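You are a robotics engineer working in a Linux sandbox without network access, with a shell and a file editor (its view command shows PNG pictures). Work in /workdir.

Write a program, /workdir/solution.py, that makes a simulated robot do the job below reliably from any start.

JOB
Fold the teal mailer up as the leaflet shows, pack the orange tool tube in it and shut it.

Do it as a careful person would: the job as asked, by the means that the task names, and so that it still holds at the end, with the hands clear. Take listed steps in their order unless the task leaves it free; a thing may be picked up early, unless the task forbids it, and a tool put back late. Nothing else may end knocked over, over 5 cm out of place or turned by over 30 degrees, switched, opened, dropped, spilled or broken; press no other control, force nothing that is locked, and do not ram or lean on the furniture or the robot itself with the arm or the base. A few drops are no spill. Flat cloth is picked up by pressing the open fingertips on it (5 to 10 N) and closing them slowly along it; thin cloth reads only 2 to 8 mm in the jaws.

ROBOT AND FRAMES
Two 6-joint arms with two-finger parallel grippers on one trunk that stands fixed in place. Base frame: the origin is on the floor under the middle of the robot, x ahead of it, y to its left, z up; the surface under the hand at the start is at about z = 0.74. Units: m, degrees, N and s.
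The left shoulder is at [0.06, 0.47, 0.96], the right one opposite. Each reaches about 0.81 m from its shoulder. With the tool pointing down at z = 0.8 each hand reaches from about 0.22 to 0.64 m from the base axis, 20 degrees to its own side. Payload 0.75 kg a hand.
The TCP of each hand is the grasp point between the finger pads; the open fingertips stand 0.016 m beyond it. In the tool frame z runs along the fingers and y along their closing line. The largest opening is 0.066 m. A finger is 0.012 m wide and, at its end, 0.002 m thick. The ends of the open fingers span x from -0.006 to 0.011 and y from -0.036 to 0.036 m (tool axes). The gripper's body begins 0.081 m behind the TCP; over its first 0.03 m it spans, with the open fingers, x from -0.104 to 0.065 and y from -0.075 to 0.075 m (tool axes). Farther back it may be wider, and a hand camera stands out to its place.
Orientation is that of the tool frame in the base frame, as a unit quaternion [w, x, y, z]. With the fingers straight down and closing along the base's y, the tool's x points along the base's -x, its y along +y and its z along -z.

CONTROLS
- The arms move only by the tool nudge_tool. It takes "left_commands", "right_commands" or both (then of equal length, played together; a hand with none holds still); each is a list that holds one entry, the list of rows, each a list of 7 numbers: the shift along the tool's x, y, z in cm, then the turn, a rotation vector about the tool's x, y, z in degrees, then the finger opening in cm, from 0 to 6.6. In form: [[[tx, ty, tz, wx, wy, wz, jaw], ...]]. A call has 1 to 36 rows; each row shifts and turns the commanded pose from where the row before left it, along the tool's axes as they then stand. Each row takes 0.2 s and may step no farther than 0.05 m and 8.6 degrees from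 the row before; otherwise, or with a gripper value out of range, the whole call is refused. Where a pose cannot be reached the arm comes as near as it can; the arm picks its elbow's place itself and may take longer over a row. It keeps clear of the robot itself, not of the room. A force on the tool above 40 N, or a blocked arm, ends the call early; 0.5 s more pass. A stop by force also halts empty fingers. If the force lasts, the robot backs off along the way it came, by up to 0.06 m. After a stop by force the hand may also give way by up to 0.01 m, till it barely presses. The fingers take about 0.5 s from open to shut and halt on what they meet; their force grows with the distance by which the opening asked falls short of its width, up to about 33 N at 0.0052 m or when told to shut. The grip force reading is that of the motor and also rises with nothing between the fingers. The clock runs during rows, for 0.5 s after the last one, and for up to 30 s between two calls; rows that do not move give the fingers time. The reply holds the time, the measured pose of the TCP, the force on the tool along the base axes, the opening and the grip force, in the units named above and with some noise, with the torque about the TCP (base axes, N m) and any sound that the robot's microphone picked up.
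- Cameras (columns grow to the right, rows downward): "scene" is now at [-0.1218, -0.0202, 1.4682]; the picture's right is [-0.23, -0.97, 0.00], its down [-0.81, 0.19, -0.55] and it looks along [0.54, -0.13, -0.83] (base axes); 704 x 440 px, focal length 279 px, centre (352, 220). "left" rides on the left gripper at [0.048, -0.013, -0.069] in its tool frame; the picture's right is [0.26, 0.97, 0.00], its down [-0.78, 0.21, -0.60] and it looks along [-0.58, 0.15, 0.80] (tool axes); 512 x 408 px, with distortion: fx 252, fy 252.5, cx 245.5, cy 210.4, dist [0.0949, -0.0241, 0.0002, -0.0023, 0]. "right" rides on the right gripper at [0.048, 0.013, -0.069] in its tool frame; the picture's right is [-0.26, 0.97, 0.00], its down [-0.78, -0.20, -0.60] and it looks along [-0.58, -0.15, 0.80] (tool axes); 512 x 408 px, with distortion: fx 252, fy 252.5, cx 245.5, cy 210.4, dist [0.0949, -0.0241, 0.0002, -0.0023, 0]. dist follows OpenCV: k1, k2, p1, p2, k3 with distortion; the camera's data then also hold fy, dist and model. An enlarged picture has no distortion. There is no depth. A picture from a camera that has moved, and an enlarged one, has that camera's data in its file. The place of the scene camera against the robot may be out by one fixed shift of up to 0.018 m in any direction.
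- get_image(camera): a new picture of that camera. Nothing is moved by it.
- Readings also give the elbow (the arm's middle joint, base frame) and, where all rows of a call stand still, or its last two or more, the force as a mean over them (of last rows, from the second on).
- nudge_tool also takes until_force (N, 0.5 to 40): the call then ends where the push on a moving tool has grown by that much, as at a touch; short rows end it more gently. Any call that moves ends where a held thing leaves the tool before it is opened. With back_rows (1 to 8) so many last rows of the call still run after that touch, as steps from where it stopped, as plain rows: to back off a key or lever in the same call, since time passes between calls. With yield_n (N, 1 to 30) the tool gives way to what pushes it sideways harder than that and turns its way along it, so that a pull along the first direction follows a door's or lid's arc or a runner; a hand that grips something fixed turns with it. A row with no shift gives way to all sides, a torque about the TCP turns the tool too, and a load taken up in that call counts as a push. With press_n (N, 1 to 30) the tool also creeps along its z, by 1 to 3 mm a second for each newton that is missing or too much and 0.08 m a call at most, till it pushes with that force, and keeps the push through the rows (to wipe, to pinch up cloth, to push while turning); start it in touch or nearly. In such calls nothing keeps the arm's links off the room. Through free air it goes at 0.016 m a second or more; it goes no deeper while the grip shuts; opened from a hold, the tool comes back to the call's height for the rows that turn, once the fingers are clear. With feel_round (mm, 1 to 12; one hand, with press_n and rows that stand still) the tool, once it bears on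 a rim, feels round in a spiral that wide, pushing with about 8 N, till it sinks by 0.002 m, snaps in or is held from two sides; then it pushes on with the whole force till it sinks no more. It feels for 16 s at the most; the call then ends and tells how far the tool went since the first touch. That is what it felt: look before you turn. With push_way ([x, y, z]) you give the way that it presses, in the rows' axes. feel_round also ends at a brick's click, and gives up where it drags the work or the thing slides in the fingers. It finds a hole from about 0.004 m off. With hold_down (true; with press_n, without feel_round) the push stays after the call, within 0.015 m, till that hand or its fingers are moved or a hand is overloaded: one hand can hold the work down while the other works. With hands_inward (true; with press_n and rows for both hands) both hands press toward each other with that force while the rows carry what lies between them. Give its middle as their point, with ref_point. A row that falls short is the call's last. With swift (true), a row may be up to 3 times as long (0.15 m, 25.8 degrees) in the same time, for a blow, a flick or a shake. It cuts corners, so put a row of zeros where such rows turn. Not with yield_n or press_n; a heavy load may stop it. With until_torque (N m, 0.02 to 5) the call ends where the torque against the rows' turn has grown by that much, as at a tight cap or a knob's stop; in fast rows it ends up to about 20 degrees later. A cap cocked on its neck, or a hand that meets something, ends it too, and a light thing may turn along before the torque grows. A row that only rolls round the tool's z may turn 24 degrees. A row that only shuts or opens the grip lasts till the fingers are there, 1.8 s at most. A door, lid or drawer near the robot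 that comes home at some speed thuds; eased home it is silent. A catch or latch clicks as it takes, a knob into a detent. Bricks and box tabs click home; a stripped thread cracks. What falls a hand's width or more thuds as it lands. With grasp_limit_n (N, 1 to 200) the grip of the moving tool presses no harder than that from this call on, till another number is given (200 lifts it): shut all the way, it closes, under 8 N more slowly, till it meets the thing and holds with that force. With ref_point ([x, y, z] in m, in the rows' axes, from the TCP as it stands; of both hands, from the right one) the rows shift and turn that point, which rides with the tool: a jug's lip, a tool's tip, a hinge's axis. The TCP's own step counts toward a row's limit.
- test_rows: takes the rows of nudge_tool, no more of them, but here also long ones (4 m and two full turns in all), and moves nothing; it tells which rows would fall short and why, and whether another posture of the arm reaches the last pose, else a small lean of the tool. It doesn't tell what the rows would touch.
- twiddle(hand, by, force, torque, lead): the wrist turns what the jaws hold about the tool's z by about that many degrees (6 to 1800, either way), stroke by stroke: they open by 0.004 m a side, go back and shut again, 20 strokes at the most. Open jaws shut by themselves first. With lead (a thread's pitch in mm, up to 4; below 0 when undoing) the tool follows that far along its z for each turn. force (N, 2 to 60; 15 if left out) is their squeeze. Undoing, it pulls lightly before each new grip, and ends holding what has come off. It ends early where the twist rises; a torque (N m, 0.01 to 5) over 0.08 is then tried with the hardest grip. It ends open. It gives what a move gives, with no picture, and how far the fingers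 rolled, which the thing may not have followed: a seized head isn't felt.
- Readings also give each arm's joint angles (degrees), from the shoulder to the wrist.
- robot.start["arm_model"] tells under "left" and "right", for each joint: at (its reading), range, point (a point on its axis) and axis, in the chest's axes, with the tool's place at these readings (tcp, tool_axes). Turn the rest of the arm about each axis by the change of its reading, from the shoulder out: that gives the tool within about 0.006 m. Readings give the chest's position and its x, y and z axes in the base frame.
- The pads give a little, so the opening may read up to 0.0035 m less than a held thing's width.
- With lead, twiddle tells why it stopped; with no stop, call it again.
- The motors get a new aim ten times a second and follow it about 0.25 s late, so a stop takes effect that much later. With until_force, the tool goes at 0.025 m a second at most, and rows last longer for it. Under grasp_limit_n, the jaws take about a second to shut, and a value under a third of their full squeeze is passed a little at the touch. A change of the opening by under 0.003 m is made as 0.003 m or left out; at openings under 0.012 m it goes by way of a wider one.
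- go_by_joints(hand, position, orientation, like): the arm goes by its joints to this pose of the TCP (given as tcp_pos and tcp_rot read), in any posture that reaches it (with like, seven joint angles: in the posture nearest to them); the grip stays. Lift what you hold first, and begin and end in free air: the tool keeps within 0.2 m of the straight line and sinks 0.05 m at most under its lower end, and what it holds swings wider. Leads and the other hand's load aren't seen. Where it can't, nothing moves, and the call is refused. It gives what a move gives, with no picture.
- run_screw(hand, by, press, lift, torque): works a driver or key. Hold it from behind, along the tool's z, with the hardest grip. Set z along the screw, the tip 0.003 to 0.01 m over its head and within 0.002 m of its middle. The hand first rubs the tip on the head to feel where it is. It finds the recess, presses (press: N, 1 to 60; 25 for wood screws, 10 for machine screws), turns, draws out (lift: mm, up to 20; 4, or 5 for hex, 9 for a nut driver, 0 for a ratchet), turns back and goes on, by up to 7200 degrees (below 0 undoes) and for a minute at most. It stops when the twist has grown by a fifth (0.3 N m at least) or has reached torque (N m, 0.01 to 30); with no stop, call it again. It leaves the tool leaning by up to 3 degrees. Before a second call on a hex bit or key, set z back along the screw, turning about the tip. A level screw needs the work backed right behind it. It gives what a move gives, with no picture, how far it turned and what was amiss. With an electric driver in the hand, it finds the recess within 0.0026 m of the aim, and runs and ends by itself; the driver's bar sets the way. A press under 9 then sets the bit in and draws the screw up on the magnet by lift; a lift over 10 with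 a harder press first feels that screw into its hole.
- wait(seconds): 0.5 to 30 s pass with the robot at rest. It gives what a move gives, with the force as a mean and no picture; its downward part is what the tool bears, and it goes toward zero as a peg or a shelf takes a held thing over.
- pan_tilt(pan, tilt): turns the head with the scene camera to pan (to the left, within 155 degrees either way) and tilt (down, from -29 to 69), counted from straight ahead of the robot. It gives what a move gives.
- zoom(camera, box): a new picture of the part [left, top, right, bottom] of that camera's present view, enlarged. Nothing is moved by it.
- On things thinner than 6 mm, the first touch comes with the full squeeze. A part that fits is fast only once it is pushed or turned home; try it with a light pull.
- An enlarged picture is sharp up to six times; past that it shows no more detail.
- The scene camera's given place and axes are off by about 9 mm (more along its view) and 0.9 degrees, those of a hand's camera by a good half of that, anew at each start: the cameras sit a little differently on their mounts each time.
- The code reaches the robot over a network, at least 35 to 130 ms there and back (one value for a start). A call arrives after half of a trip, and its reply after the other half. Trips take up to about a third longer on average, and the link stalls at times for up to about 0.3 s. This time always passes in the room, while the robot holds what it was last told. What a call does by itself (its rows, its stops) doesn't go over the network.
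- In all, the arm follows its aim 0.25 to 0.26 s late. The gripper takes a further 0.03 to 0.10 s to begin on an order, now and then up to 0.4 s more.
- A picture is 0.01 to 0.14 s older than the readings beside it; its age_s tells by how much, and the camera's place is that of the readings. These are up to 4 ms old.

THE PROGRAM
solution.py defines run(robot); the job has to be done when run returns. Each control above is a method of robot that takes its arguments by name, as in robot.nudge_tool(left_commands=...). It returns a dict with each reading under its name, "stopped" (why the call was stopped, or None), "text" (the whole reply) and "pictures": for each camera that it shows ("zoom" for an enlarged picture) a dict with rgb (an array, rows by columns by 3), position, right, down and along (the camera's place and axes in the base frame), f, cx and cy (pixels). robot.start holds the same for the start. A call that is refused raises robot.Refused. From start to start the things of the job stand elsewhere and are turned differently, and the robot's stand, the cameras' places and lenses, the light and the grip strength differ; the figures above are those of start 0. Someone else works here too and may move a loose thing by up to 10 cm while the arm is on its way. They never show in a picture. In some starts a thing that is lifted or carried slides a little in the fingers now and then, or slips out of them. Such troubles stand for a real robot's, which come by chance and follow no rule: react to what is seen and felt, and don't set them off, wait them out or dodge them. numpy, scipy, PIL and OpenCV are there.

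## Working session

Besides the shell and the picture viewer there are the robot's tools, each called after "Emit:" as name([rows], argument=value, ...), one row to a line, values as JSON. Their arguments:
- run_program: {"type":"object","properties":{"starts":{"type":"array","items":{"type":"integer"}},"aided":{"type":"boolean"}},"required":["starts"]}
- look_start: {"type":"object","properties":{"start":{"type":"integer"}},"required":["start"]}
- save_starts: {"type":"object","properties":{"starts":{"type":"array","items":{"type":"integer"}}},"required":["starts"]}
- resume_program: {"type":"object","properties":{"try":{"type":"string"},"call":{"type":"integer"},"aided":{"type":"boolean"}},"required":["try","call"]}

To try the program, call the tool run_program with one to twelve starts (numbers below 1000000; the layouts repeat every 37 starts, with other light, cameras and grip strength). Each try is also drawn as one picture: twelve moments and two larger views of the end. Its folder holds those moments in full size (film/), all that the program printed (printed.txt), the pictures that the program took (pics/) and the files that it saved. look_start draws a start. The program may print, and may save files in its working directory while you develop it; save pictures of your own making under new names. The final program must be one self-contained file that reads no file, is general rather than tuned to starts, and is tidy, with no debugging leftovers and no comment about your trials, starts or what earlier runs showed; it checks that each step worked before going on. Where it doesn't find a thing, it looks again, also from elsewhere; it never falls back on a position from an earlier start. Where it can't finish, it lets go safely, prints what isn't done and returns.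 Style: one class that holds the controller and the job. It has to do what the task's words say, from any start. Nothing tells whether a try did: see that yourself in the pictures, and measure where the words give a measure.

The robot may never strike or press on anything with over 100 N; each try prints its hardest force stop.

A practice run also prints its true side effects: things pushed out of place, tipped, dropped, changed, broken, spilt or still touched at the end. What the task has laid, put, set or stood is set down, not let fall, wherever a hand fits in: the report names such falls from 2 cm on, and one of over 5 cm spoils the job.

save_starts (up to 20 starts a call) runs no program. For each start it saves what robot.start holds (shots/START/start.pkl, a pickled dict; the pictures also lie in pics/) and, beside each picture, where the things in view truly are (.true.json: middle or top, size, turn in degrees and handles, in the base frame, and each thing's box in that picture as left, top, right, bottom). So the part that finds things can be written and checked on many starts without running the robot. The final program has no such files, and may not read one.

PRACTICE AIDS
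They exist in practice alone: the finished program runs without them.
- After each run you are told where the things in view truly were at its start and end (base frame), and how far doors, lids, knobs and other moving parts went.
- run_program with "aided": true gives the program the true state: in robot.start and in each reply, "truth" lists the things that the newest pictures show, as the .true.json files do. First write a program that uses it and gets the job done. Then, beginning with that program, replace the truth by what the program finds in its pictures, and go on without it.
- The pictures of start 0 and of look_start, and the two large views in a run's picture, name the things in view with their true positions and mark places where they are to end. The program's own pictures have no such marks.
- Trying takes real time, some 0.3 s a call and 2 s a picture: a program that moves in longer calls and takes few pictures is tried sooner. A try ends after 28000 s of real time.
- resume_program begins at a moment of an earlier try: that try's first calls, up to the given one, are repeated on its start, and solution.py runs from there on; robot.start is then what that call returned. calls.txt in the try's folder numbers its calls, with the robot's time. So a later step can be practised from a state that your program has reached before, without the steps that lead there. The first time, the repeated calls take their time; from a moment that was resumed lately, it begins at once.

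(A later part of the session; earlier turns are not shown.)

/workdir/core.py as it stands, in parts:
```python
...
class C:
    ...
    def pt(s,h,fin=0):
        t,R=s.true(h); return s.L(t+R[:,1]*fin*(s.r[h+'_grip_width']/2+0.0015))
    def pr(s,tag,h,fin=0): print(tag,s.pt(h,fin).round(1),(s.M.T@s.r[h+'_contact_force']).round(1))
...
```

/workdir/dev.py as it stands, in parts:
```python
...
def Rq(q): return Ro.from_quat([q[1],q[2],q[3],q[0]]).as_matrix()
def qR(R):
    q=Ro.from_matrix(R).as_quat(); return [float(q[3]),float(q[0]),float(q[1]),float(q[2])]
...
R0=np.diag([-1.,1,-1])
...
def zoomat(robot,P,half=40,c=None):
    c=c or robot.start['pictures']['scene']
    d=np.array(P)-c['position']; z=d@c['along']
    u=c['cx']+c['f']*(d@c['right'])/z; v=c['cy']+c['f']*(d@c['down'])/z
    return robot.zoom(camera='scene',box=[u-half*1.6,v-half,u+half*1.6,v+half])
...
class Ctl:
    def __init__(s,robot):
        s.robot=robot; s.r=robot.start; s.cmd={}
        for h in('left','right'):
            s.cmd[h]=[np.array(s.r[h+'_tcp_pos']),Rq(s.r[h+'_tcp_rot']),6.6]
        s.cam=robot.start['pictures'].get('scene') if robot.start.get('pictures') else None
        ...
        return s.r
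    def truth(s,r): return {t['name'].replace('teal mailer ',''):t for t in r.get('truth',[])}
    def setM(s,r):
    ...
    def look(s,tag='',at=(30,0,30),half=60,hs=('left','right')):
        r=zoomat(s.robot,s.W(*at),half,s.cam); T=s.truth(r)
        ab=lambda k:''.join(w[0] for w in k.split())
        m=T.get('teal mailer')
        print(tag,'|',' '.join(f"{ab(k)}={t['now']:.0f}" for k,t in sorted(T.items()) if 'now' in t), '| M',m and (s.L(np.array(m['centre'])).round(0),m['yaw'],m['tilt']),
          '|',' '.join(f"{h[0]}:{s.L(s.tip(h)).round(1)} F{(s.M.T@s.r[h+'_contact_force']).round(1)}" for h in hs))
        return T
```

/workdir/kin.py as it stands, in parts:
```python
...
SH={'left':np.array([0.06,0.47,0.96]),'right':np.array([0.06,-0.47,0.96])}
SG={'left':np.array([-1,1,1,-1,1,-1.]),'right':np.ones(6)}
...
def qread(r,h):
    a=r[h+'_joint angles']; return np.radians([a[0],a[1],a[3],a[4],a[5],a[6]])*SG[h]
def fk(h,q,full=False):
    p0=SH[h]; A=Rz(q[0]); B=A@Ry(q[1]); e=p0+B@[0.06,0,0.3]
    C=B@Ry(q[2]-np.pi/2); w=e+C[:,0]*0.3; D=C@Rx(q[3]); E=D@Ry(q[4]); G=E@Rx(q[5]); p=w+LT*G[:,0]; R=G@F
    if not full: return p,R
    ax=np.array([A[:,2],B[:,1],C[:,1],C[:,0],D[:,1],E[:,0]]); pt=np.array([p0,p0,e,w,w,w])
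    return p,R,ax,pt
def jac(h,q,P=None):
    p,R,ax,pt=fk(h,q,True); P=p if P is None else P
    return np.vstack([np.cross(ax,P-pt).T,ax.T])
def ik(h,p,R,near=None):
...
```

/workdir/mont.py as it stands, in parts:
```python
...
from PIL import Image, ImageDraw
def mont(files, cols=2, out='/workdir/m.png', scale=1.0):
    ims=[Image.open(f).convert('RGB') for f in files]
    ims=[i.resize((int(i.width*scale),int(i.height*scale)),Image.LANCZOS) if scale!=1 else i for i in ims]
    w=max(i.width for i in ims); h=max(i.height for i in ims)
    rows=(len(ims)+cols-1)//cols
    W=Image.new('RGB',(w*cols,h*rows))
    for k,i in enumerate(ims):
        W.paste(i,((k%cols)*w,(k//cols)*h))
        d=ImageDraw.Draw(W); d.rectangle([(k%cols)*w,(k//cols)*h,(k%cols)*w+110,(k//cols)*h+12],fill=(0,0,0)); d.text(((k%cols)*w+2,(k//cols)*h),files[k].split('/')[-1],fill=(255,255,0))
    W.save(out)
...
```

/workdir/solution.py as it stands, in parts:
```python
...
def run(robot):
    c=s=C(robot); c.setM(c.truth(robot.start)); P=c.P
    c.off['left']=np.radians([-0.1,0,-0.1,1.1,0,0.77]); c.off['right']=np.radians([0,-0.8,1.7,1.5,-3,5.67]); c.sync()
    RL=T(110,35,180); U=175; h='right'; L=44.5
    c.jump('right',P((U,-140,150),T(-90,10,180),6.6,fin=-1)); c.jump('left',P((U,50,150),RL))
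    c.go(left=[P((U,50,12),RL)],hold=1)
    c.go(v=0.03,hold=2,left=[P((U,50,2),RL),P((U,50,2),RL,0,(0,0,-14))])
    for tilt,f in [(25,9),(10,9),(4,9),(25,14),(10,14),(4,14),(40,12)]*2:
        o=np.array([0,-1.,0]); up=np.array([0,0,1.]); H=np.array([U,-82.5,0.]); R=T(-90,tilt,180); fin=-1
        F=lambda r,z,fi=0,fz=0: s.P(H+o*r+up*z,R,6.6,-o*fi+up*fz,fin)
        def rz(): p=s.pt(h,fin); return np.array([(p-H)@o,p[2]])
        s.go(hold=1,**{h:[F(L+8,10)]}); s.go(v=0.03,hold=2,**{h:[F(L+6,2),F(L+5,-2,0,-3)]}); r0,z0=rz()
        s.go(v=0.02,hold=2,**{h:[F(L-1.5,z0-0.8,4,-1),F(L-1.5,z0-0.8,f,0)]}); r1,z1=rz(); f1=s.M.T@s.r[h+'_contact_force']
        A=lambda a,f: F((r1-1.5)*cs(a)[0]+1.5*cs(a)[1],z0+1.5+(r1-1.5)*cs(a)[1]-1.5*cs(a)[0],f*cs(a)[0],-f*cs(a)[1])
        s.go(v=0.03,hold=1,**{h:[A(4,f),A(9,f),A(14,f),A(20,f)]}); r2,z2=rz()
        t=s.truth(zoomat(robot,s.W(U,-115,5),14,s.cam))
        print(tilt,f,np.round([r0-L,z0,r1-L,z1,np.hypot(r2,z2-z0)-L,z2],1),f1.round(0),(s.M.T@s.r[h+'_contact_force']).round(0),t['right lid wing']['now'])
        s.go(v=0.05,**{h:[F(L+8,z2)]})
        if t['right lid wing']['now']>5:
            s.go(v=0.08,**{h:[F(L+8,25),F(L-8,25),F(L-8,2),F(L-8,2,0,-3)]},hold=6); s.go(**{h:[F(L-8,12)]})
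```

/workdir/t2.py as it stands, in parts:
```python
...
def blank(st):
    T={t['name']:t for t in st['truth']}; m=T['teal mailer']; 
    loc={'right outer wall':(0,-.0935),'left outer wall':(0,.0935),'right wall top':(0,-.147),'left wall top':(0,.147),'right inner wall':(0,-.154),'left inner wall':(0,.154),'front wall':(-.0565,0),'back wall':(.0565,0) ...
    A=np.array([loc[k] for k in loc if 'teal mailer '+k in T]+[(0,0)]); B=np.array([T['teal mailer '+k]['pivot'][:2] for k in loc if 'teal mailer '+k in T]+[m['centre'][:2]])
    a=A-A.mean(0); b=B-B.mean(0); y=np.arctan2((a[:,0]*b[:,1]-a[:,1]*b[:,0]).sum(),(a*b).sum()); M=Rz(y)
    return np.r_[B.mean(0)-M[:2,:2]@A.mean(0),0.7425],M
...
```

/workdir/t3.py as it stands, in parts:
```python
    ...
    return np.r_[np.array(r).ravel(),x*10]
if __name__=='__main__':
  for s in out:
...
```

```bash
cd /workdir
cat > mock.py <<'E'
"""My own rough surrogate of arms + blank, for designing paths offline."""
import numpy as np, mujoco, cv2, copy
from dev import *
from kin import *
KP=np.array([130,220,250,35,125,10.])
# name: parent, hinge point (u,v), axis, outline
def panels():
    D={'floor':(None,(0,0),None,[(-56.5,-93),(56.5,-93),(56.5,93),(-56.5,93)]),
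     'front wall':('floor',(-56.5,0),(0,1),[(-56.5,-91.5),(-110.5,-91.5),(-110.5,91.5),(-56.5,91.5)]),
     'back wall':('floor',(56.5,0),(0,-1),[(56.5,-91.5),(109.7,-91.5),(109.7,91.5),(56.5,91.5)]),
     'lid':('back wall',(109.7,0),(0,-1),[(109.7,-83.5),(220.5,-83.5),(220.5,83.5),(109.7,83.5)]),
     'tuck flap':('lid',(219,0),(0,-1),[(219,-78),(247,-78),(262,-71),(267.5,-55),(267.5,55),(262,71),(247,78),(219,78)])}
    for n,s in(('left',1),('right',-1)):
        m=lambda P:[(u,s*v) for u,v in P]; ear=[(60,90.5),(60,141),(63,144),(92,144),(106.5,119),(108.5,90.5)]
        D[n+' front ear']=('front wall',(0,s*90.5),(s,0),m([(-u,v) for u,v in ear]))
        D[n+' back ear']=('back wall',(0,s*90.5),(s,0),m(ear))
        D[n+' outer wall']=('floor',(0,s*93.5),(s,0),m([(-58.5,94.5),(58.5,94.5),(58.5,148.5),(-58.5,148.5)]))
        D[n+' wall top']=(n+' outer wall',(0,s*147),(s,0),m([(-54.5,147),(54.5,147),(54.5,154),(-54.5,154)]))
        D[n+' inner wall']=(n+' wall top',(0,s*154),(s,0),m([(-54.5,154),(54.5,154),(51.5,205.5),(-51.5,205.5)]))
        D[n+' lid wing']=('lid',(0,s*82.5),(s,0),m([(113,82.5),(117,98),(125,105.5),(143,119),(159,127),(198.5,127),(213.5,82.5)]))
    return D
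PAN=panels()
f3=lambda a:' '.join(f'{x:.6g}' for x in np.ravel(a))
def build(x,y,yaw,tube,mu):
    A=[];
    def body(n):
        par,h,ax,o=PAN[n]; V=[(u-h[0],v-h[1],z) for u,v in o for z in(-1.5,1.5)]; A.append(f'<mesh name="{n}" vertex="{f3(np.array(V)/1000)}"/>')
        if par is None: t=f'<body name="{n}" pos="{x} {y} 0.7415" euler="0 0 {yaw}"><freejoint name="box"/>'
        else: t=f'<body name="{n}" pos="{f3(np.r_[np.subtract(h,PAN[par][1]),0]/1000)}"><joint name="{n}" axis="{ax[0]} {ax[1]} 0" range="-60 172" armature="2e-5" damping="0.002"/>'
        t+=f'<geom name="{n}" type="mesh" mesh="{n}" density="150" friction="{mu}" rgba="0.2 0.7 0.7 1"/>'
        return t+''.join(body(k) for k in PAN if PAN[k][0]==n)+'</body>'
    B=body('floor'); ACT=''
    for s in(1,-1):
        V=[(xx,s*yy,16-d) for d,xs,ys in((0,(-0.7,10),(0,1.6)),(60,(-21,24),(4.5,26)),(88,(-27,30),(7,26))) for xx in xs for yy in ys]
        A.append(f'<mesh name="f{s}" vertex="{f3(np.array(V)/1000)}"/>')
    for h in SH:
        g=lambda n,lo,hi:f'<geom name="{h} {n}" class="arm" type="box" pos="{f3((np.add(lo,hi)/2*[1,1,-1]+[0,0,16])/1000)}" size="{f3(np.subtract(hi,lo)/2000)}"/>'
        fl=[0.27,3.6,1.8,0.09,0.39,0.026]; J=lambda i,ax:f'<joint name="{h}{i}" axis="{ax}" armature="{[.2,.4,.3,.02,.05,.005][i]}" frictionloss="{fl[i]}" damping="{KP[i]*0.12}"/>'
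        cy=13*(-1 if h=='left' else 1)
        B+=f'''<body pos="{f3(SH[h])}" gravcomp="1">{J(0,"0 0 1")}{J(1,"0 1 0")}<geom name="{h} upper" class="arm" type="capsule" fromto="0 0 0 0 0 .3" size=".025"/>
        <body pos=".06 0 .3" euler="0 -90 0" gravcomp="1">{J(2,"0 1 0")}<geom name="{h} fore" class="arm" type="capsule" fromto="0 0 0 .29 0 0" size=".028"/>
        <body pos=".3 0 0" gravcomp="1">{J(3,"1 0 0")}{J(4,"0 1 0")}{J(5,"1 0 0")}<inertial pos="0 0 0" mass=".1" diaginertia="1e-3 1e-3 1e-3"/>
        <body name="{h} tool" pos=".2 0 0" quat="{f3(qR(F))}" gravcomp="1">{g("rail",(-22,-77,88),(22,77,120))}{g("d405",(-108,-23,110),(-20,23,158))}{g("cam",(42,cy-12,85),(66,cy+12,110))}{g("wrist",(-25,-25,120),(25,25,225))}'''
        for s in(1,-1):
            B+=f'<body gravcomp="1"><joint name="{h} f{s}" type="slide" axis="0 {s} 0" range="0 .034" damping="60" armature=".3"/><geom name="{h} finger{s}" class="arm" type="mesh" mesh="f{s}" contype="{2 if h=="left" else 4}" friction="1.0"/></body>'
        B+='</body></body></body></body>'
        ACT+=''.join(f'<position joint="{h}{i}" kp="{KP[i]}"/>' for i in range(6))+''.join(f'<position joint="{h} f{s}" kp="12000" forcerange="-30 30"/>' for s in(1,-1))
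    EQ=''.join(f'<joint joint1="{h} f1" joint2="{h} f-1" solref=".004 1" solimp=".99 .999 .001"/>' for h in SH)
    return f'''<mujoco><option timestep="0.002" integrator="implicitfast" cone="elliptic" impratio="10"/>
    <default><geom solref=".004 1" solimp=".98 .999 .001"/><default class="arm"><geom density="300" contype="2" conaffinity="1" rgba=".3 .3 .3 1" friction="1.0"/></default></default>
    <asset>{"".join(A)}</asset><worldbody><geom name="table" type="plane" size="2 2 .1" pos="0 0 .74" friction="{mu}" rgba=".8 .65 .4 1"/>
    <geom name="deck" type="box" pos="0 0 .8115" size=".195 .6 .0215" rgba=".45 .45 .5 1"/>
    <geom name="leaflet" type="box" pos=".6 0 .84" euler="0 18 0" size=".002 .16 .105" rgba="1 1 1 1"/>
    <body name="tube" pos="{tube[0]} {tube[1]} .7535" euler="0 0 {tube[2]}"><freejoint name="tube"/><geom name="tube" type="box" size=".0655 .0135 .0135" mass=".1" friction="{mu}" rgba="1 .5 0 1"/></body>
    {B}</worldbody><equality>{EQ}</equality><actuator>{ACT}</actuator></mujoco>'''
class Mock:
    class Refused(Exception): pass
    def __init__(s,x=0.275,y=0,yaw=0,tube=(0.47,0.3,0),ang={},mu=0.5,k=0.6):
        s.m=m=mujoco.MjModel.from_xml_string(build(x,y,yaw,tube,mu)); s.d=d=mujoco.MjData(m)
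        s.N=[n for n in PAN if n!='floor']; s.ji=[m.joint(n).id for n in s.N]; s.qa=m.jnt_qposadr[s.ji]
        ln=[np.ptp(np.array(PAN[n][3])[:,0 if PAN[n][2][0] else 1])/1000 for n in s.N]; m.jnt_stiffness[s.ji]=k*np.array(ln)
        for n,a in ang.items():
            for nn,i in zip(s.N,s.qa):
                if nn==n or nn.split(' ',1)[-1]==n: d.qpos[i]=m.qpos_spring[i]=np.radians(a)
        s.cmd={}; s.qc={}; s.jaw={}; s.ai={h:m.jnt_qposadr[m.joint(h+'0').id] for h in SH}; s.hits={}; s.near={}; s.frames=[]; s.fmax=0
        for h,sg in(('left',1),('right',-1)):
            s.cmd[h]=(np.array([0.3,0.35*sg,1.0]),R0); s.qc[h]=ik(h,*s.cmd[h]); s.jaw[h]=0.066; d.qpos[s.ai[h]:s.ai[h]+8]=[*s.qc[h],.033,.033]
        s.names=[m.geom(i).name for i in range(m.ngeom)]
        s.G={h:[i for i,n in enumerate(s.names) if n.startswith(h) and n.split()[1] in('rail','d405','cam','wrist','fore','finger1','finger-1')] for h in SH}
        s.O=[i for i,n in enumerate(s.names) if n in PAN or n in('deck','leaflet','table')]
        s.step({},0.3); s.start=s.reply()
    def step(s,tg,T):
        m,d=s.m,s.d; n=int(round(T/0.02)); q0={h:s.qc[h].copy() for h in SH}
        for k in range(1,n+1):
            for i,h in enumerate(SH):
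                if h in tg:
                    s.qc[h]=q0[h]+(tg[h][0]-q0[h])*k/n
                    s.jaw[h]+=np.clip((tg[h][1] if tg[h][1]>0 else -0.006)-s.jaw[h],-0.003,0.003)
                d.ctrl[8*i:8*i+8]=[*s.qc[h],s.jaw[h]/2,s.jaw[h]/2]
            mujoco.mj_step(m,d,10)
            a=d.qpos[s.qa]; r=m.qpos_spring[s.qa]
            r=r+(a-r>0.25)*np.maximum(0.6*a-r,0)*0.02/1.0; m.qpos_spring[s.qa]=np.minimum(r,a+0.56)
        f=np.zeros(6)
        for i in range(d.ncon):
            c=d.contact[i]; a,b=s.names[c.geom1],s.names[c.geom2]; mujoco.mj_contactForce(m,d,i,f)
            if f[0]>0.05 and not('table' in(a,b) and(a in PAN or b in PAN or 'tube' in(a,b))): k=tuple(sorted((a,b))); s.hits[k]=max(s.hits.get(k,0),f[0])
        if tg:
            for h in SH:
                for g in s.G[h]:
                    for o in (s.O if 'finger' not in s.names[g] else [])+(s.G['right'] if h=='left' else []):
                        lim=0.03 if o not in s.O else 0.008
                        if s.names[o]!='table' and np.linalg.norm(d.geom_xpos[g]-d.geom_xpos[o])>m.geom_rbound[g]+m.geom_rbound[o]+lim: continue
                        e=mujoco.mj_geomDistance(m,d,g,o,lim,None)
                        if e<lim and e!=0: k=(s.names[g],s.names[o]); s.near[k]=min(s.near.get(k,1),e)
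    def reply(s):
        r={'stopped':None,'text':'','t':s.d.time,'pictures':{'scene':None}}
        for h in SH:
            q=s.d.qpos[s.ai[h]:s.ai[h]+8]; p,R=fk(h,q[:6]); a=np.degrees(q[:6])*SG[h]
            r[h+'_tcp_pos']=p; r[h+'_tcp_rot']=qR(R); r[h+'_joint angles']=[a[0],a[1],0,*a[2:]]; r[h+'_grip_width']=q[6]+q[7]
            r[h+'_contact_force']=np.linalg.lstsq(jac(h,q[:6]).T,KP*(q[:6]-s.qc[h]),rcond=None)[0][:3]
        b=s.d.body('floor'); R=b.xmat.reshape(3,3); t=s.d.body('tube'); Rt=t.xmat.reshape(3,3)
        r['truth']=[dict(name='teal mailer',centre=b.xpos.copy(),yaw=round(np.degrees(np.arctan2(R[1,0],R[0,0]))-90,1),tilt=round(np.degrees(np.arccos(min(1,R[2,2]))))),
          dict(name='orange tool tube',centre=t.xpos.copy(),yaw=np.degrees(np.arctan2(Rt[1,0],Rt[0,0])))]+[dict(name='teal mailer '+n,now=np.degrees(s.d.qpos[i])) for n,i in zip(s.N,s.qa)]
        return r
    def nudge_tool(s,left_commands=None,right_commands=None,**kw):
        C={h:c[0] for h,c in(('left',left_commands),('right',right_commands)) if c}
        for i in range(len(next(iter(C.values())))):
            tg={}
            for h in C:
                w=np.array(C[h][i]); p,R=s.cmd[h]
                if np.linalg.norm(w[:3])>5 or np.linalg.norm(w[3:6])>8.6 and np.linalg.norm(w[3:5])>1e-6: raise s.Refused(f'row {w}')
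                s.cmd[h]=(p+R@w[:3]/100,R@Ro.from_rotvec(np.radians(w[3:6])).as_matrix()); tg[h]=(ik(h,*s.cmd[h],s.qc[h]),w[6]/100)
            s.step(tg,0.2)
        s.step(tg,0.5); return s.reply()
    def go_by_joints(s,hand,position,orientation,like=None):
        s.cmd[hand]=(np.array(position),Rq(orientation)); q=ik(hand,*s.cmd[hand]); s.qc[hand]=q; s.d.qpos[s.ai[hand]:s.ai[hand]+6]=q; s.step({},0.4); return s.reply()
    def wait(s,seconds): s.step({},min(seconds,4)); return s.reply()
    def report(s):
        ab=lambda k:k.replace('left','L').replace('right','R').replace(' wall','').replace(' lid wing',' wing').replace('finger','f')
        t=' '.join(f'[{ab(a)}|{ab(b)} {f:.1f}N]' for (a,b),f in s.hits.items()); n=' '.join(f'[{ab(a)}|{ab(b)} {1000*e:.0f}]' for (a,b),e in s.near.items())
        s.hits={}; s.near={}; return t+(' NEAR '+n if n else '')
    def shot(s,tag='',az=200,el=35,at=None,half=0.2,W=330,H=250):
        m,d=s.m,s.d; at=d.body('floor').xpos+[0.01,0,0.07] if at is None else np.array(at)
        e=np.array([np.cos(np.radians(el))*np.cos(np.radians(az)),np.cos(np.radians(el))*np.sin(np.radians(az)),np.sin(np.radians(el))]); r=np.cross(-e,[0,0,1]); r/=np.linalg.norm(r); dn=np.cross(-e,r)
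        X,Y=np.meshgrid(np.linspace(-half,half,W),np.linspace(-half*H/W,half*H/W,H)); V=(-2*e+X[...,None]*r+Y[...,None]*dn).reshape(-1,3); V/=np.linalg.norm(V,axis=1)[:,None]
        gid=np.zeros(W*H,'i4'); dist=np.zeros(W*H); nr=np.zeros(3*W*H); m.geom('deck').group=3; m.geom('leaflet').group=3
        mujoco.mj_multiRay(m,d,at+2*e,V.ravel(),np.array([1,1,1,0,0,0],'u1'),1,-1,gid,dist,nr,W*H,100.)
        sh=0.55+0.45*np.abs(nr.reshape(-1,3)@np.array([0.45,0.3,0.84])); im=(m.geom_rgba[gid,2::-1]*sh[:,None]*255).reshape(H,W,3); g=gid.reshape(H,W); im[g<0]=230
        im[1:][g[1:]!=g[:-1]]=0; im[:,1:][g[:,1:]!=g[:,:-1]]=0; im=im.astype('u1').copy(); cv2.putText(im,tag,(3,13),0,0.45,(0,0,255),1); s.frames.append(im)
    def sheet(s,cols=4):
        F=s.frames+[s.frames[0]*0]*(-len(s.frames)%cols); cv2.imwrite('/workdir/m.png',np.vstack([np.hstack(F[i:i+cols]) for i in range(0,len(F),cols)]))
if __name__=='__main__':
    import time; t=time.time(); r=Mock(ang={'front wall':88,'back wall':88,'front ear':85,'back ear':85,'left outer wall':40,'left wall top':50,'left inner wall':50}); r.wait(3); print(time.time()-t,r.report())
    r.shot('a'); r.shot('b',az=180,el=10,half=0.5); print(time.time()-t); r.sheet(2)
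E
python3 mock.py
```

```text
0.1668839454650879 
0.24700474739074707
```

View /workdir/m.png

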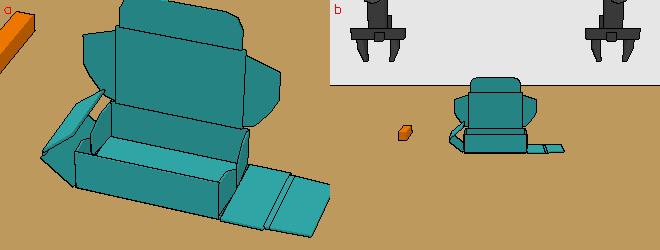

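```bash
cd /workdir; cat > ctl.py <<'E'
import numpy as np
from scipy.spatial.transform import Rotation

SIDE = {'left': 1, 'right': -1}
TABLE = 0.74
TIP = np.array([0.0047, 0, 0.016])           # middle of the fingertips, tool frame
SERVO = np.array([130, 220, 250, 35, 125, 10.])   # joint stiffness, N m / rad
Q_LOW = np.radians([-175, -104, 2, -175, -105, -175])
Q_HIGH = np.radians([175, 70, 178, 175, 126, 175])
FLANGE = np.array([[0, 0, 1], [0, 1, 0], [-1, 0, 0.]])
X, Y, Z = np.eye(3)


def cos(deg):
    return np.cos(np.radians(deg))


def sin(deg):
    return np.sin(np.radians(deg))


def turn(axis, deg):
    return Rotation.from_rotvec(np.radians(deg) * np.asarray(axis, float)).as_matrix()


def rotvec(R):
    return Rotation.from_matrix(R).as_rotvec()


def lean(azimuth, tilt, roll=0):
    """A tool pointing down, rolled about the vertical, whose body then leans toward an azimuth."""
    return turn([-sin(azimuth), cos(azimuth), 0], tilt) @ turn(Z, roll) @ np.diag([-1., 1, -1])


def shoulder(hand):
    return np.array([0.06, 0.47 * SIDE[hand], 0.96])


def forward(hand, q):
    """TCP position and axes, and each joint's axis and a point on it."""
    d = np.degrees(q)
    waist = turn(Z, d[0])
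    upper = waist @ turn(Y, d[1])
    fore = upper @ turn(Y, d[2] - 90)
    twist = fore @ turn(X, d[3])
    bend = twist @ turn(Y, d[4])
    elbow = shoulder(hand) + upper @ [0.06, 0, 0.3]
    wrist = elbow + 0.3 * fore[:, 0]
    axes = np.array([Z, upper[:, 1], fore[:, 1], fore[:, 0], twist[:, 1], bend[:, 0]])
    points = np.array([shoulder(hand), shoulder(hand), elbow, wrist, wrist, wrist])
    return wrist + 0.2 * bend[:, 0], bend @ turn(X, d[5]) @ FLANGE, axes, points


def inverse(hand, p, R, near):
    """The joint angles nearest to `near` that put the TCP at p, R; None when out of reach."""
    w = p - 0.2 * R[:, 2] - shoulder(hand)
    a, b, d, crook = np.hypot(0.06, 0.3), 0.3, np.linalg.norm(w), np.arctan2(0.06, 0.3)
    if d >= a + b:
        return None
    q1 = np.arctan2(w[1], w[0])
    q2 = np.arctan2(np.hypot(w[0], w[1]), w[2]) - np.arccos((a * a + d * d - b * b) / (2 * a * d)) - crook
    q3 = np.pi - np.arccos((a * a + b * b - d * d) / (2 * a * b)) + crook
    N = (turn(Z, np.degrees(q1)) @ turn(Y, np.degrees(q2 + q3) - 90)).T @ R @ FLANGE.T
    q4, q5, q6 = np.arctan2(N[1, 0], -N[2, 0]), np.arccos(np.clip(N[0, 0], -1, 1)), np.arctan2(N[0, 1], N[0, 2])
    both = [np.array([q1, q2, q3, q4, q5, q6]),
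            np.array([q1, q2, q3, q4 - np.pi * np.sign(q4), -q5, q6 - np.pi * np.sign(q6)])]
    return min(both, key=lambda q: np.abs(q - near).sum())


class Trouble(Exception):
    """A step went wrong."""


class Ctl:
    def __init__(self, robot):
        self.robot, self.reply = robot, robot.start
        self.offset = {h: np.zeros(6) for h in SIDE}     # true minus read joint angles
        self.shift = {h: np.zeros(3) for h in SIDE}      # true minus modelled fingertip place
        self.jaw = {h: 66. for h in SIDE}
        self.sent, self.goal, self.push, self.drift, self.trim = {}, {}, {}, {}, {}
        self.origin, self.axes = np.array([0.3, 0, TABLE]), np.eye(3)    # the mailer's frame
        self.resync()

    # ------------------------------------------------------------------ arms

    def read(self, hand, reply=None):
        reply = reply or self.reply
        w, x, y, z = reply[hand + '_tcp_rot']
        return np.array(reply[hand + '_tcp_pos']), Rotation.from_quat([x, y, z, w]).as_matrix()

    def joints(self, hand, reply=None):
        q = np.radians(np.delete((reply or self.reply)[hand + '_joint angles'], 2))
        if hand == 'left':
            q = q * [-1, 1, 1, -1, 1, -1]
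        fine = inverse(hand, *self.read(hand, reply), q)
        return q if fine is None or np.abs(fine - q).max() > 0.02 else fine

    @staticmethod
    def sag(hand, q):
        """The unread twist of the last joint under the weight of the gripper's bracket."""
        _, R, axes, _ = forward(hand, q)
        return np.radians([0, 0, 0, 0, 0, -5.5 * axes[5] @ np.cross(-0.034 * R[:, 0], -4.12 * Z)])

    def true_pose(self, hand):
        q = self.joints(hand)
        p, R = forward(hand, q + self.offset[hand] + self.sag(hand, q))[:2]
        return p + self.shift[hand] + R @ TIP, R

    def solve(self, hand, tip, R, near):
        q = inverse(hand, tip - R @ TIP - self.shift[hand], R, near)
        if q is None or (q < Q_LOW).any() or (q > Q_HIGH).any():
            raise Trouble(f'the {hand} hand cannot reach {tip.round(3)}')
        return q - self.offset[hand] - self.sag(hand, q)

    def resync(self):
        for h in SIDE:
            self.sent[h] = self.read(h)
            self.goal[h] = (*self.true_pose(h), self.joints(h))
            self.push[h], self.drift[h], self.trim[h] = np.zeros(3), np.zeros(6), np.zeros(6)

    def command(self, hand):
        """The pose to ask for, so that the soft, rubbing joints end at the goal and push as wanted."""
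        tip, _, q = self.goal[hand]
        _, R, axes, points = forward(hand, q)
        moment = 0.88 * (points[2] - points[0]) + 1.44 * (points[3] - points[0]) + 0.103 * R[:, 2] - 0.014 * R[:, 0]
        load = 9.81 * np.cross(axes[1], Z) @ moment
        droop = np.array([-0.02, -0.175 * load, -0.35, 0.05, -0.17, -0.08])
        friction = self.drift[hand] * [0.12, 0.52 + 0.075 * load, 0.42, 0.15, 0.18, 0.15]
        give = np.cross(axes, tip - points) @ self.push[hand] / SERVO
        return forward(hand, q + self.trim[hand] + np.radians(self.DROOP*droop + friction) + give)[:2]
    DROOP=1

    def row(self, hand):
        (p0, R0), (p, R) = self.sent[hand], self.command(hand)
        self.sent[hand] = p, R
        return [float(a) for a in (*(100 * R0.T @ (p - p0)), *np.degrees(rotvec(R0.T @ R)), self.jaw[hand] / 10)]

    def jump(self, hand, way):
        """Go by the joints; this also ties the commanded pose to a known one."""
        tip, R = way[:2]
        q = self.solve(hand, tip, R, np.array([0, 0.5, 1.3, 0, 1, 0]))
        self.drift[hand], self.push[hand] = np.sign(q - self.joints(hand)), np.zeros(3)
        self.goal[hand] = tip, R, q
        p, R = self.sent[hand] = self.command(hand)
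        x, y, z, w = map(float, Rotation.from_matrix(R).as_quat())
        self.reply = self.robot.go_by_joints(hand=hand, position=[float(a) for a in p], orientation=[w, x, y, z])

    def move(self, ways, speed=150, hold=0, spin=35, **options):
        """Lead the hands through their lists of waypoints, in step where the lists are equally long."""
        legs = {}
        for h, way in ways.items():
            last, legs[h] = (*self.goal[h][:2], self.jaw[h], self.push[h]), []
            for point in way:
                twist = rotvec(last[1].T @ point[1])
                need = max(5000 * np.linalg.norm(point[0] - last[0]) / speed, 5 * np.degrees(np.linalg.norm(twist)) / spin,
                           np.linalg.norm(point[3] - last[3]) / 6, abs(point[2] - last[2]) / 22, 1)
                legs[h].append([last, point, twist, int(np.ceil(need - 1e-6))])
                last = point
        if len({len(leg) for leg in legs.values()}) == 1:
            for together in zip(*legs.values()):
                count = max(leg[3] for leg in together)
                for leg in together:
                    leg[3] = count
        steps = {h: [(a[0] + (b[0] - a[0]) * k, a[1] @ turn(twist, np.degrees(k)), a[2] + (b[2] - a[2]) * k,
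                      a[3] + (b[3] - a[3]) * k, b[2]) for a, b, twist, n in legs[h] for k in np.arange(1, n + 1) / n]
                 for h in legs}
        total = max(map(len, steps.values())) + hold
        for first in range(0, total, 36):
            rows = {h: [] for h in steps}
            for h in steps:
                for i in range(first, min(first + 36, total)):
                    tip, R, jaw, self.push[h], last_jaw = steps[h][min(i, len(steps[h]) - 1)]
                    q = self.solve(h, tip, R, self.goal[h][2])
                    self.drift[h] = np.clip(self.drift[h] + (q - self.goal[h][2]) / 0.002, -1, 1)
                    self.goal[h] = tip, R, q
                    if abs(jaw - last_jaw) < 3.5 or jaw < 12 and last_jaw < self.jaw[h]:
                        self.jaw[h] = last_jaw
                    elif abs(jaw - self.jaw[h]) > 3.5 and jaw >= 12:
                        self.jaw[h] = jaw
                    rows[h].append(self.row(h))
            self.reply = self.robot.nudge_tool(**{h + '_commands': [r] for h, r in rows.items()}, **options)
            if self.reply['stopped']:
                self.resync()
                raise Trouble(self.reply['stopped'])

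    # ------------------------------------------------------ the mailer's frame

    def at(self, hand, p, R, jaw=0, push=(0, 0, 0), finger=0):
        """A waypoint in the mailer's frame (mm), written for the left hand and mirrored for the right.

        p is where the middle of the fingertips goes, or with finger = +-1 the tip on that side of the tool's y."""
        flip = np.diag([1., SIDE[hand], 1])
        p = np.array(p, float) - R[:, 1] * finger * (jaw / 2 + 1.5)
        return self.origin + self.axes @ flip @ p / 1000, self.axes @ flip @ R @ flip, jaw, self.axes @ flip @ push

    def where(self, hand, finger=0):
        """The measured place of a fingertip, in the terms of at()."""
        tip, R = self.true_pose(hand)
        tip = tip + R[:, 1] * finger * SIDE[hand] * (self.reply[hand + '_grip_width'] / 2 + 0.0015)
        return 1000 * self.axes.T @ (tip - self.origin) * [1, SIDE[hand], 1]
E
cat > ops.py <<'E'
from ctl import *
OTHER = {'left': 'right', 'right': 'left'}
class Ops(Ctl):
    def base(self, hand, p, R, jaw=0):
        flip = np.diag([1., SIDE[hand], 1])
        return flip @ p + TABLE * Z, flip @ R @ flip, jaw, np.zeros(3)

    def home(self, hand):
        return self.base(hand, [0.30, 0.27, 0.2], lean(90, 10))

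    def go_home(self, *hands):
        self.move({h: [self.home(h)] for h in hands or SIDE})

    def rise(self, hand, mm):
        tip, R, _ = self.goal[hand]
        return tip + Z * mm / 1000, R, self.jaw[hand], np.zeros(3)

    def hold_down(self, spots, force=14):
        """Set closed fingertips on the card and press it to the table."""
        self.move({h: [self.at(h, (*p, 90), R), self.at(h, (*p, 12), R)] for h, (p, R) in spots.items()}, hold=1)
        self.move({h: [self.at(h, (*p, 2), R), self.at(h, (*p, 2), R, 0, -force * Z)] for h, (p, R) in spots.items()}, 30, 2)

    def let_go(self, *hands):
        self.move({h: [self.rise(h, 1), self.rise(h, 10)] for h in hands}, 40)
        self.move({h: [self.rise(h, 80), self.home(h)] for h in hands})

    def slide(self, x, y, spot, R):
        self.hold_down({h: (spot, R) for h in SIDE}, 10)
        start, yaw = self.origin, np.degrees(rotvec(self.axes)[2])
        ways = {h: [] for h in SIDE}
        for k in np.linspace(0, 1, 7)[1:]:
            self.origin, self.axes = start + k * (np.array([x, y, TABLE]) - start), turn(Z, yaw * (1 - k))
            for h in SIDE:
                ways[h].append(self.at(h, (*spot, 2), R, 0, -10 * Z))
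        self.move(ways, 50, 2)
        self.let_go(*SIDE)

    def pry(self, hand, hinge, out, length, top, tilt=15, roll=None):
        """Push the lower finger against a flat panel's cut edge and carry that edge up by friction."""
        o, hinge = np.array([cos(out), sin(out), 0]), np.array([*hinge, 0.])
        R = lean(out, tilt, out - 90 if roll is None else roll)
        finger = np.sign(R[:, 1] @ o)

        def spot(r, z, inward=0, down=0):
            return self.at(hand, hinge + o * r + Z * z, R, 66, -o * inward - Z * down, finger)

        def felt():
            p = self.where(hand, finger)
            return (p - hinge) @ o, p[2]

        self.move({hand: [spot(length + 10, 80), spot(length + 9, 10)]}, hold=1)
        self.move({hand: [spot(length + 7, 2), spot(length + 6, -2, 0, 3)]}, 30, 2)
        _, z = felt()
        self.move({hand: [spot(length - 1.5, z - 0.8, 4, 1), spot(length - 1.5, z - 0.8, 9)]}, 20, 2)
        r = felt()[0] - 1.5
        self.note('pry', z, r + 1.5 - length)
        arc = [(a, np.interp(a, [20, 50], [9, 3])) for a in (4, 9, 14, 20, *np.linspace(28, top, 4))]
        self.move({hand: [spot(r * cos(a) + 1.5 * sin(a), z + 1.5 + r * sin(a) - 1.5 * cos(a), f * cos(a), f * sin(a))
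                          for a, f in arc]}, 30, 5)
        self.note('top')
        self.move({hand: [spot((r + 12) * cos(top), (r + 12) * sin(top)), spot(length + 15, 25)]}, 80)

    def lift_back_wall(self, hand):
        holder = OTHER[hand]
        self.hold_down({holder: ((40, 40), lean(100, 35, 0))})
        self.pry(hand, (78, 90.5), 90, 53.5, 50)
        self.note('ear', shot=1)

        def fork(wall, ear, swing, reach, jaw, r=25):
            Rw, Re = turn(-Y, wall), turn(X, ear)
            p = np.array([56.5, 0, 1.5]) + Rw @ (np.array([r, 90.5, 0]) + Re @ [0, reach, -3])
            return self.at(hand, p, Rw @ Re @ turn(Z, -swing) @ lean(90, 90), jaw, finger=1)

        self.move({hand: [self.at(hand, (82, 152, 7), lean(90, 45), 66, finger=1), fork(0, 42, 0, 20, 66)]}, 60)
        self.move({hand: [fork(0, 42, 0, 20, 5)]}, 40, 2)
        self.note('fork', shot=1)
        self.move({holder: [self.rise(holder, 10), self.at(holder, (-35, 70, 12), lean(100, 40, 0))]})
        self.move({holder: [self.at(holder, (-35, 70, 2), lean(100, 40, 0)), self.at(holder, (-35, 70, 2), lean(100, 40, 0), 0, -14 * Z)]}, 30, 2)
        path = lambda a: fork(a, np.interp(a, [0, 30, 90], [42, 35, 0]), np.interp(a, [0, 60], [0, 33]), np.interp(a,[0,90],[20,12]), 5)
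        for a0 in (0, 40, 80):
            self.move({hand: [path(a) for a in range(a0 + 10, a0 + 41, 10)]}, 40, 1, 25)
            self.note(f'arc {a0 + 40}', shot=1)
        self.reply = self.robot.wait(seconds=3)
        self.move({hand: [path(a) for a in range(110, 69, -10)]}, 40, 1, 25)
        self.move({hand: [fork(70, 10, 33, 14, 14), fork(70, 10, 33, 75, 14, 55)]}, 80)
        self.note('out', shot=1)
        self.move({hand: [self.rise(hand, 80), self.home(hand)]})
        self.let_go(holder)
E
cat > harness.py <<'E'
import sys,pickle,importlib; sys.path.insert(0,'/workdir')
import numpy as np
from ops import *
import ops
from dev import zoomat
np.set_printoptions(precision=3,suppress=True,linewidth=200)
ab=lambda k:''.join(w[0] for w in k.split())
class Dev(Ops):
    mock=False; half=55; aim=(20,0,50)
    def truth(s,r): return {t['name'].replace('teal mailer ',''):t for t in r.get('truth',[])}
    def take(s,T):
        s.ang=getattr(s,'ang',{}); s.ang.update({k:t['now'] for k,t in T.items() if 'now' in t and (s.mock or 'teal' not in k)})
    def snap(s,aim=None,half=None):
        return s.truth(s.robot.reply() if s.mock else zoomat(s.robot,s.origin+s.axes@np.array(aim or s.aim)/1000,half or s.half,s.cam))
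    def measure(s):
        T=s.snap(); s.take(T); t=T.get('teal mailer')
        if t: s.origin=np.array([*t['centre'][:2],0.74]); s.axes=turn(Z,t['yaw']+90)
        return T
    def note(s,tag,*a,shot=0,aim=None,half=None,**view):
        t=f"{tag} {' '.join(f'{x:.1f}' for x in a)}"
        if shot or s.mock:
            T=s.snap(aim,half); m=T.get('teal mailer')
            t+=' | '+' '.join(f"{ab(k)}={x['now']:.0f}" for k,x in sorted(T.items()) if abs(x.get('now',0))>0.5)
            if m: t+=f" | M{(1000*s.axes.T@(np.array(m['centre'])-s.origin)-[0,0,1.5]).round().astype(int)} {m['yaw']+90-np.degrees(rotvec(s.axes)[2]):.0f} t{m['tilt']}"
        for h in SIDE:
            e=1000*s.axes.T@(s.true_pose(h)[0]-s.goal[h][0])
            if np.linalg.norm(e)>3: t+=f' {h[0]}err{e.round().astype(int)}'
        if s.mock:
            t+=' '+s.robot.report()
            if shot: s.robot.shot(tag,**{**s.view,**view})
        print(t)
    def save(s,name):
        d=dict(s.__dict__); d.pop('robot'); pickle.dump(d,open(name+'.pkl','wb')); print('SAVE',name,s.reply['t'])
    @classmethod
    def load(k,robot,path):
        s=k.__new__(k); s.__dict__.update(pickle.load(open(path,'rb'))); s.robot=robot; return s
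def real18(robot):
    s=Dev(robot); s.cam=robot.start['pictures']['scene']
    s.offset={'left':np.radians([-0.1,0,-0.1,1.1,0,0.77]),'right':np.radians([0,-0.8,1.7,1.5,-3,5.67])}; s.resync()
    for h in('right','left'): s.jump(h,s.home(h))
    s.measure(); return s
def mocked(view={},**kw):
    import mock
    r=mock.Mock(**kw); Dev.mock=True; Dev.DROOP=0; Dev.sag=staticmethod(lambda h,q:np.zeros(6)); s=Dev(r); s.view=view
    for h in SIDE: s.jump(h,s.home(h))
    s.measure(); return s
E
cat > m1.py <<'E'
from harness import *
s=mocked(dict(az=150,el=25,half=0.27),x=0.322,y=-0.048,yaw=1)
try:
    s.slide(0.275,0,(10,125),lean(90,15)); s.note('slid'); s.measure()
    s.lift_back_wall('left'); s.note('end',shot=1)
finally: s.robot.sheet(); print(s.reply['t'])
E
time python3 m1.py
```

```text
slid  | llw=44 rlw=51 | M[ 46 -47   0] 1 t0 [leaflet|tuck flap 2067.8N] [L f-1|L outer 21.4N] [R f1|R outer 25.8N] [L f1|L outer 3.3N] [R f-1|R outer 4.1N] [L f-1|L top 6.8N] [L f-1|L inner 5.6N]
pry 0.1 1.5 | llw=44 rlw=51 row=1 rwt=-1 | M[0 0 0] 0 t0 rerr[2 4 2] [leaflet|tuck flap 2047.5N] [floor|R f1 26.4N] [L f1|table 17.7N] [L back ear|L f1 8.5N]
top  | lbe=19 llw=44 riw=-1 rlw=51 row=1 rwt=-1 | M[-1  0  0] 0 t0 lerr[-2 -3  1] rerr[2 5 2] [leaflet|tuck flap 2040.8N] [floor|R f1 22.5N] [L back ear|L f1 8.4N]
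ear  | lbe=19 llw=44 riw=-1 rlw=51 row=1 rwt=-1 | M[-1  0  0] 0 t0 lerr[ 1 -1  3] rerr[3 5 2] [leaflet|tuck flap 2038.4N] [floor|R f1 21.6N]
fork  | lbe=35 llw=44 rlw=51 row=1 rwt=-1 | M[-1  0  0] 0 t0 lerr[-2  2 -4] rerr[3 5 2] [leaflet|tuck flap 2037.5N] [floor|R f1 21.4N] [L back ear|L f1 0.7N] [L back ear|L f-1 1.8N]
arc 40  | bw=3 fw=1 lbe=36 llw=37 l=-5 riw=-1 rlw=44 row=3 rwt=-1 tf=1 | M[-1  0  0] 0 t0 lerr[ 7  6 -8] rerr[1 3 2] [leaflet|tuck flap 2038.4N] [floor|R f1 27.1N] [L back ear|L f1 35.2N] [L back ear|L f-1 31.6N] NEAR [L rail|table 7]
arc 80  | bw=22 fw=1 lbe=35 llw=26 l=-33 riw=-1 rlw=30 row=3 rwt=-1 tf=10 | M[4 1 0] -0 t0 lerr[13 10 -4] rerr[6 4 2] [leaflet|tuck flap 2073.0N] [floor|R f1 24.2N] [L back ear|L f1 53.4N] [L back ear|L f-1 45.2N] NEAR [L rail|table 7]
42.10000000000549Traceback (most recent call last):
  File "/workdir/m1.py", line 5, in <module>
    s.lift_back_wall('left'); s.note('end',shot=1)
    ~~~~~~~~~~~~~~~~^^^^^^^^
  File "/workdir/ops.py", line 81, in lift_back_wall
    self.move({hand: [path(a) for a in range(a0 + 10, a0 + 41, 10)]}, 40, 1, 25)
    ~~~~~~~~~^^^^^^^^^^^^^^^^^^^^^^^^^^^^^^^^^^^^^^^^^^^^^^^^^^^^^^^^^^^^^^^^^^^
  File "/workdir/ctl.py", line 173, in move
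    q = self.solve(h, tip, R, self.goal[h][2])
  File "/workdir/ctl.py", line 112, in solve
    raise Trouble(f'the {hand} hand cannot reach {tip.round(3)}')
ctl.Trouble: the left hand cannot reach [0.367 0.056 0.765]

real	0m5.340s
user	0m5.037s
sys	0m0.165s
```

View /workdir/m.png

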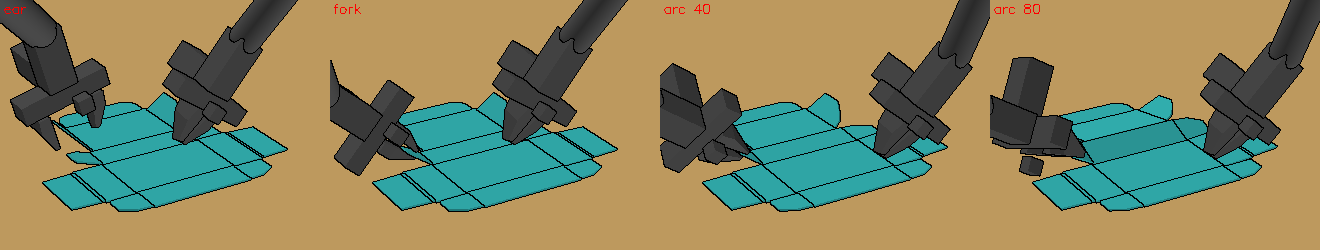

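```bash
cd /workdir; sed -i 's|pos=".6 0 .84"|pos="{0.595 if x<0.28 or up else 0.66} 0 .84"|; s|def build(x,y,yaw,tube,mu):|def build(x,y,yaw,tube,mu,up=False):|; s|build(x,y,yaw,tube,mu))|build(x,y,yaw,tube,mu,ang.get("back wall",0)>50))|' mock.py
cat > m1.py <<'E'
from harness import *
s=mocked(dict(az=150,el=25,half=0.27),x=0.275)
def fork(wall, ear, swing, reach, jaw, r=25):
    Rw, Re = turn(-Y, wall), turn(X, ear)
    p = np.array([56.5, 0, 1.5]) + Rw @ (np.array([r, 90.5, 0]) + Re @ [0, reach, -3])
    return s.at('left', p, Rw @ Re @ turn(Z, -swing) @ lean(90, 90), jaw, finger=1)
q=np.array([0,.5,1.3,0,1,0])
for a in range(0,130,10):
    t,R,_,_=fork(a, np.interp(a, [0, 30, 90], [42, 35, 0]), np.interp(a, [0, 60], [0, 33]), np.interp(a,[0,90],[20,12]), 5)
    q=inverse('left',t-R@TIP,R,q); print(a,np.degrees(q).round())
E
time python3 m1.py
```

```text
0 [-34.  36. 116. -96.  38.  52.]
10 [ -34.   36.  118. -101.   39.   64.]
20 [ -34.   36.  119. -103.   40.   75.]
30 [ -35.   35.  120. -105.   41.   85.]
40 [ -34.   36.  120. -105.   44.   95.]
50 [ -33.   36.  120. -102.   45.  104.]
60 [-34.  36. 119. -98.  45. 111.]
70 [ -34.   36.  121. -104.   46.  128.]
80 [ -34.   36.  122. -108.   47.  143.]
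90 [ -35.   36.  124. -110.   47.  157.]
100 [ -38.   35.  128. -123.   47.  175.]
110 [ -41.   35.  132. -137.   49. -167.]
120 [ -44.   37.  135. -149.   54. -151.]
real	0m0.634s
user	0m0.780s
sys	0m0.040s
```

```bash
cd /workdir; cat >> harness.py <<'E'
def clearance(s,h,way,ang={},skip=(),near=None,other=True):
    """least gap (mm) of the hand at a waypoint to the things of the surrogate"""
    import mujoco
    r=s.robot; m=r.m
    if not hasattr(r,'d2'): r.d2=mujoco.MjData(m)
    d=r.d2; d.qpos[:]=r.d.qpos
    try: q=s.solve(h,way[0],way[1],np.array([0,.5,1.3,0,1.5,0]) if near is None else near)
    except Trouble: return -99,'reach',None
    d.qpos[r.ai[h]:r.ai[h]+8]=[*q,way[2]/2000,way[2]/2000]
    for n,i in zip(r.N,r.qa):
        for k in(n,n.split(' ',1)[-1]):
            if k in ang: d.qpos[i]=np.radians(ang[k])
    mujoco.mj_kinematics(m,d); best=(40,'')
    for g in r.G[h]:
        for o in r.O+(r.G[OTHER[h]] if other else []):
            if 'finger' in r.names[g] and r.names[o] in skip: continue
            if r.names[o]!='table' and np.linalg.norm(d.geom_xpos[g]-d.geom_xpos[o])>m.geom_rbound[g]+m.geom_rbound[o]+0.04: continue
            e=1000*mujoco.mj_geomDistance(m,d,g,o,0.04,None)
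            if 'finger' in r.names[g]: e=e*3+6
            if e<best[0]: best=(e,r.names[g].split()[1]+'|'+r.names[o])
    return round(best[0]),best[1],np.degrees(q).round().astype(int)
E
cat > m1.py <<'E'
from harness import *
s=mocked(dict(az=150,el=25,half=0.27),x=0.275)
for a in(55,70,90,147):
    res=[]
    for az in range(0,91,15):
      for tilt in range(10,81,10):
        for roll in range(-180,180,30):
            p=np.array([56.5,0,1.5])+turn(-Y,a)@[44,72,-7]
            c=clearance(s,'left',s.at('left',p,lean(az,tilt,roll)),{'back wall':a},('back wall',))
            if c[2] is not None and abs(c[2][[3,5]]).max()<165 and abs(c[2][4])>15: res.append((c[0],az,tilt,roll,c[1],c[2]))
    res.sort(key=lambda r:-r[0]); print(a,sum(r[0]>8 for r in res))
    for r in res[:7]: print('  ',*r)
E
time python3 m1.py
```

```text
55 0
   3 30 60 -180 finger1|lid [-33  64  57 -51  94 160]
   2 15 50 0 cam|lid [-37  70  39 -39 103 -35]
   -1 45 70 -150 finger-1|left lid wing [-30  61  72 -65  87 150]
   -3 45 70 -90 rail|left lid wing [-30  62  70 -65  87  89]
   -6 45 60 0 finger-1|left lid wing [-31  57  73 -59  80  -4]
   -7 30 60 0 cam|left lid wing [-33  66  54 -51  95 -21]
   -7 90 70 -60 finger-1|lid [-33  45 114  66 -60 -51]
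70 2
   13 30 60 -180 finger1|lid [-34  61  61 -51  93 161]
   12 30 70 -150 cam|table [-32  68  55 -58 101 130]
   8 45 70 -150 cam|table [-30  58  75 -66  86 151]
   6 30 50 -180 finger1|lid [-36  55  67 -45  86 159]
   6 30 70 -180 finger1|lid [-32  67  56 -58 100 161]
   6 30 70 -120 finger-1|left back ear [-33  68  53 -58 101 100]
   6 45 70 -120 finger-1|left back ear [-30  59  74 -66  86 120]
90 38
   24 30 70 -120 finger-1|lid [-33  65  60 -58  99 102]
   23 15 60 -120 finger-1|lid [-38  69  43 -46 107  85]
   22 30 60 120 finger1|lid [ -34   58   67  -51   91 -137]
   21 15 50 -60 finger-1|lid [-39  63  51 -39  99  26]
   21 15 60 -180 finger1|lid [-37  68  46 -46 106 146]
   21 15 60 -90 rail|table [-38  70  42 -46 107  54]
   20 15 50 0 finger-1|lid [-39  63  52 -39  98 -33]
147 300
   35 0 40 -90 finger-1|lid [-47  57  60 -28  93  49]
   34 0 20 -90 finger-1|lid [-52  45  77 -17  72  45]
   34 0 20 90 finger1|lid [ -52   43   79  -16   71 -134]
   34 0 30 -90 finger-1|lid [-49  50  69 -23  82  48]
   34 0 30 90 finger1|lid [ -49   49   72  -22   81 -131]
   33 0 10 -90 finger-1|lid [-56  40  84  -9  62  39]
   33 0 10 90 finger1|lid [ -55   39   86   -9   61 -140]
real	0m2.595s
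user	0m2.520s
sys	0m0.093s
```

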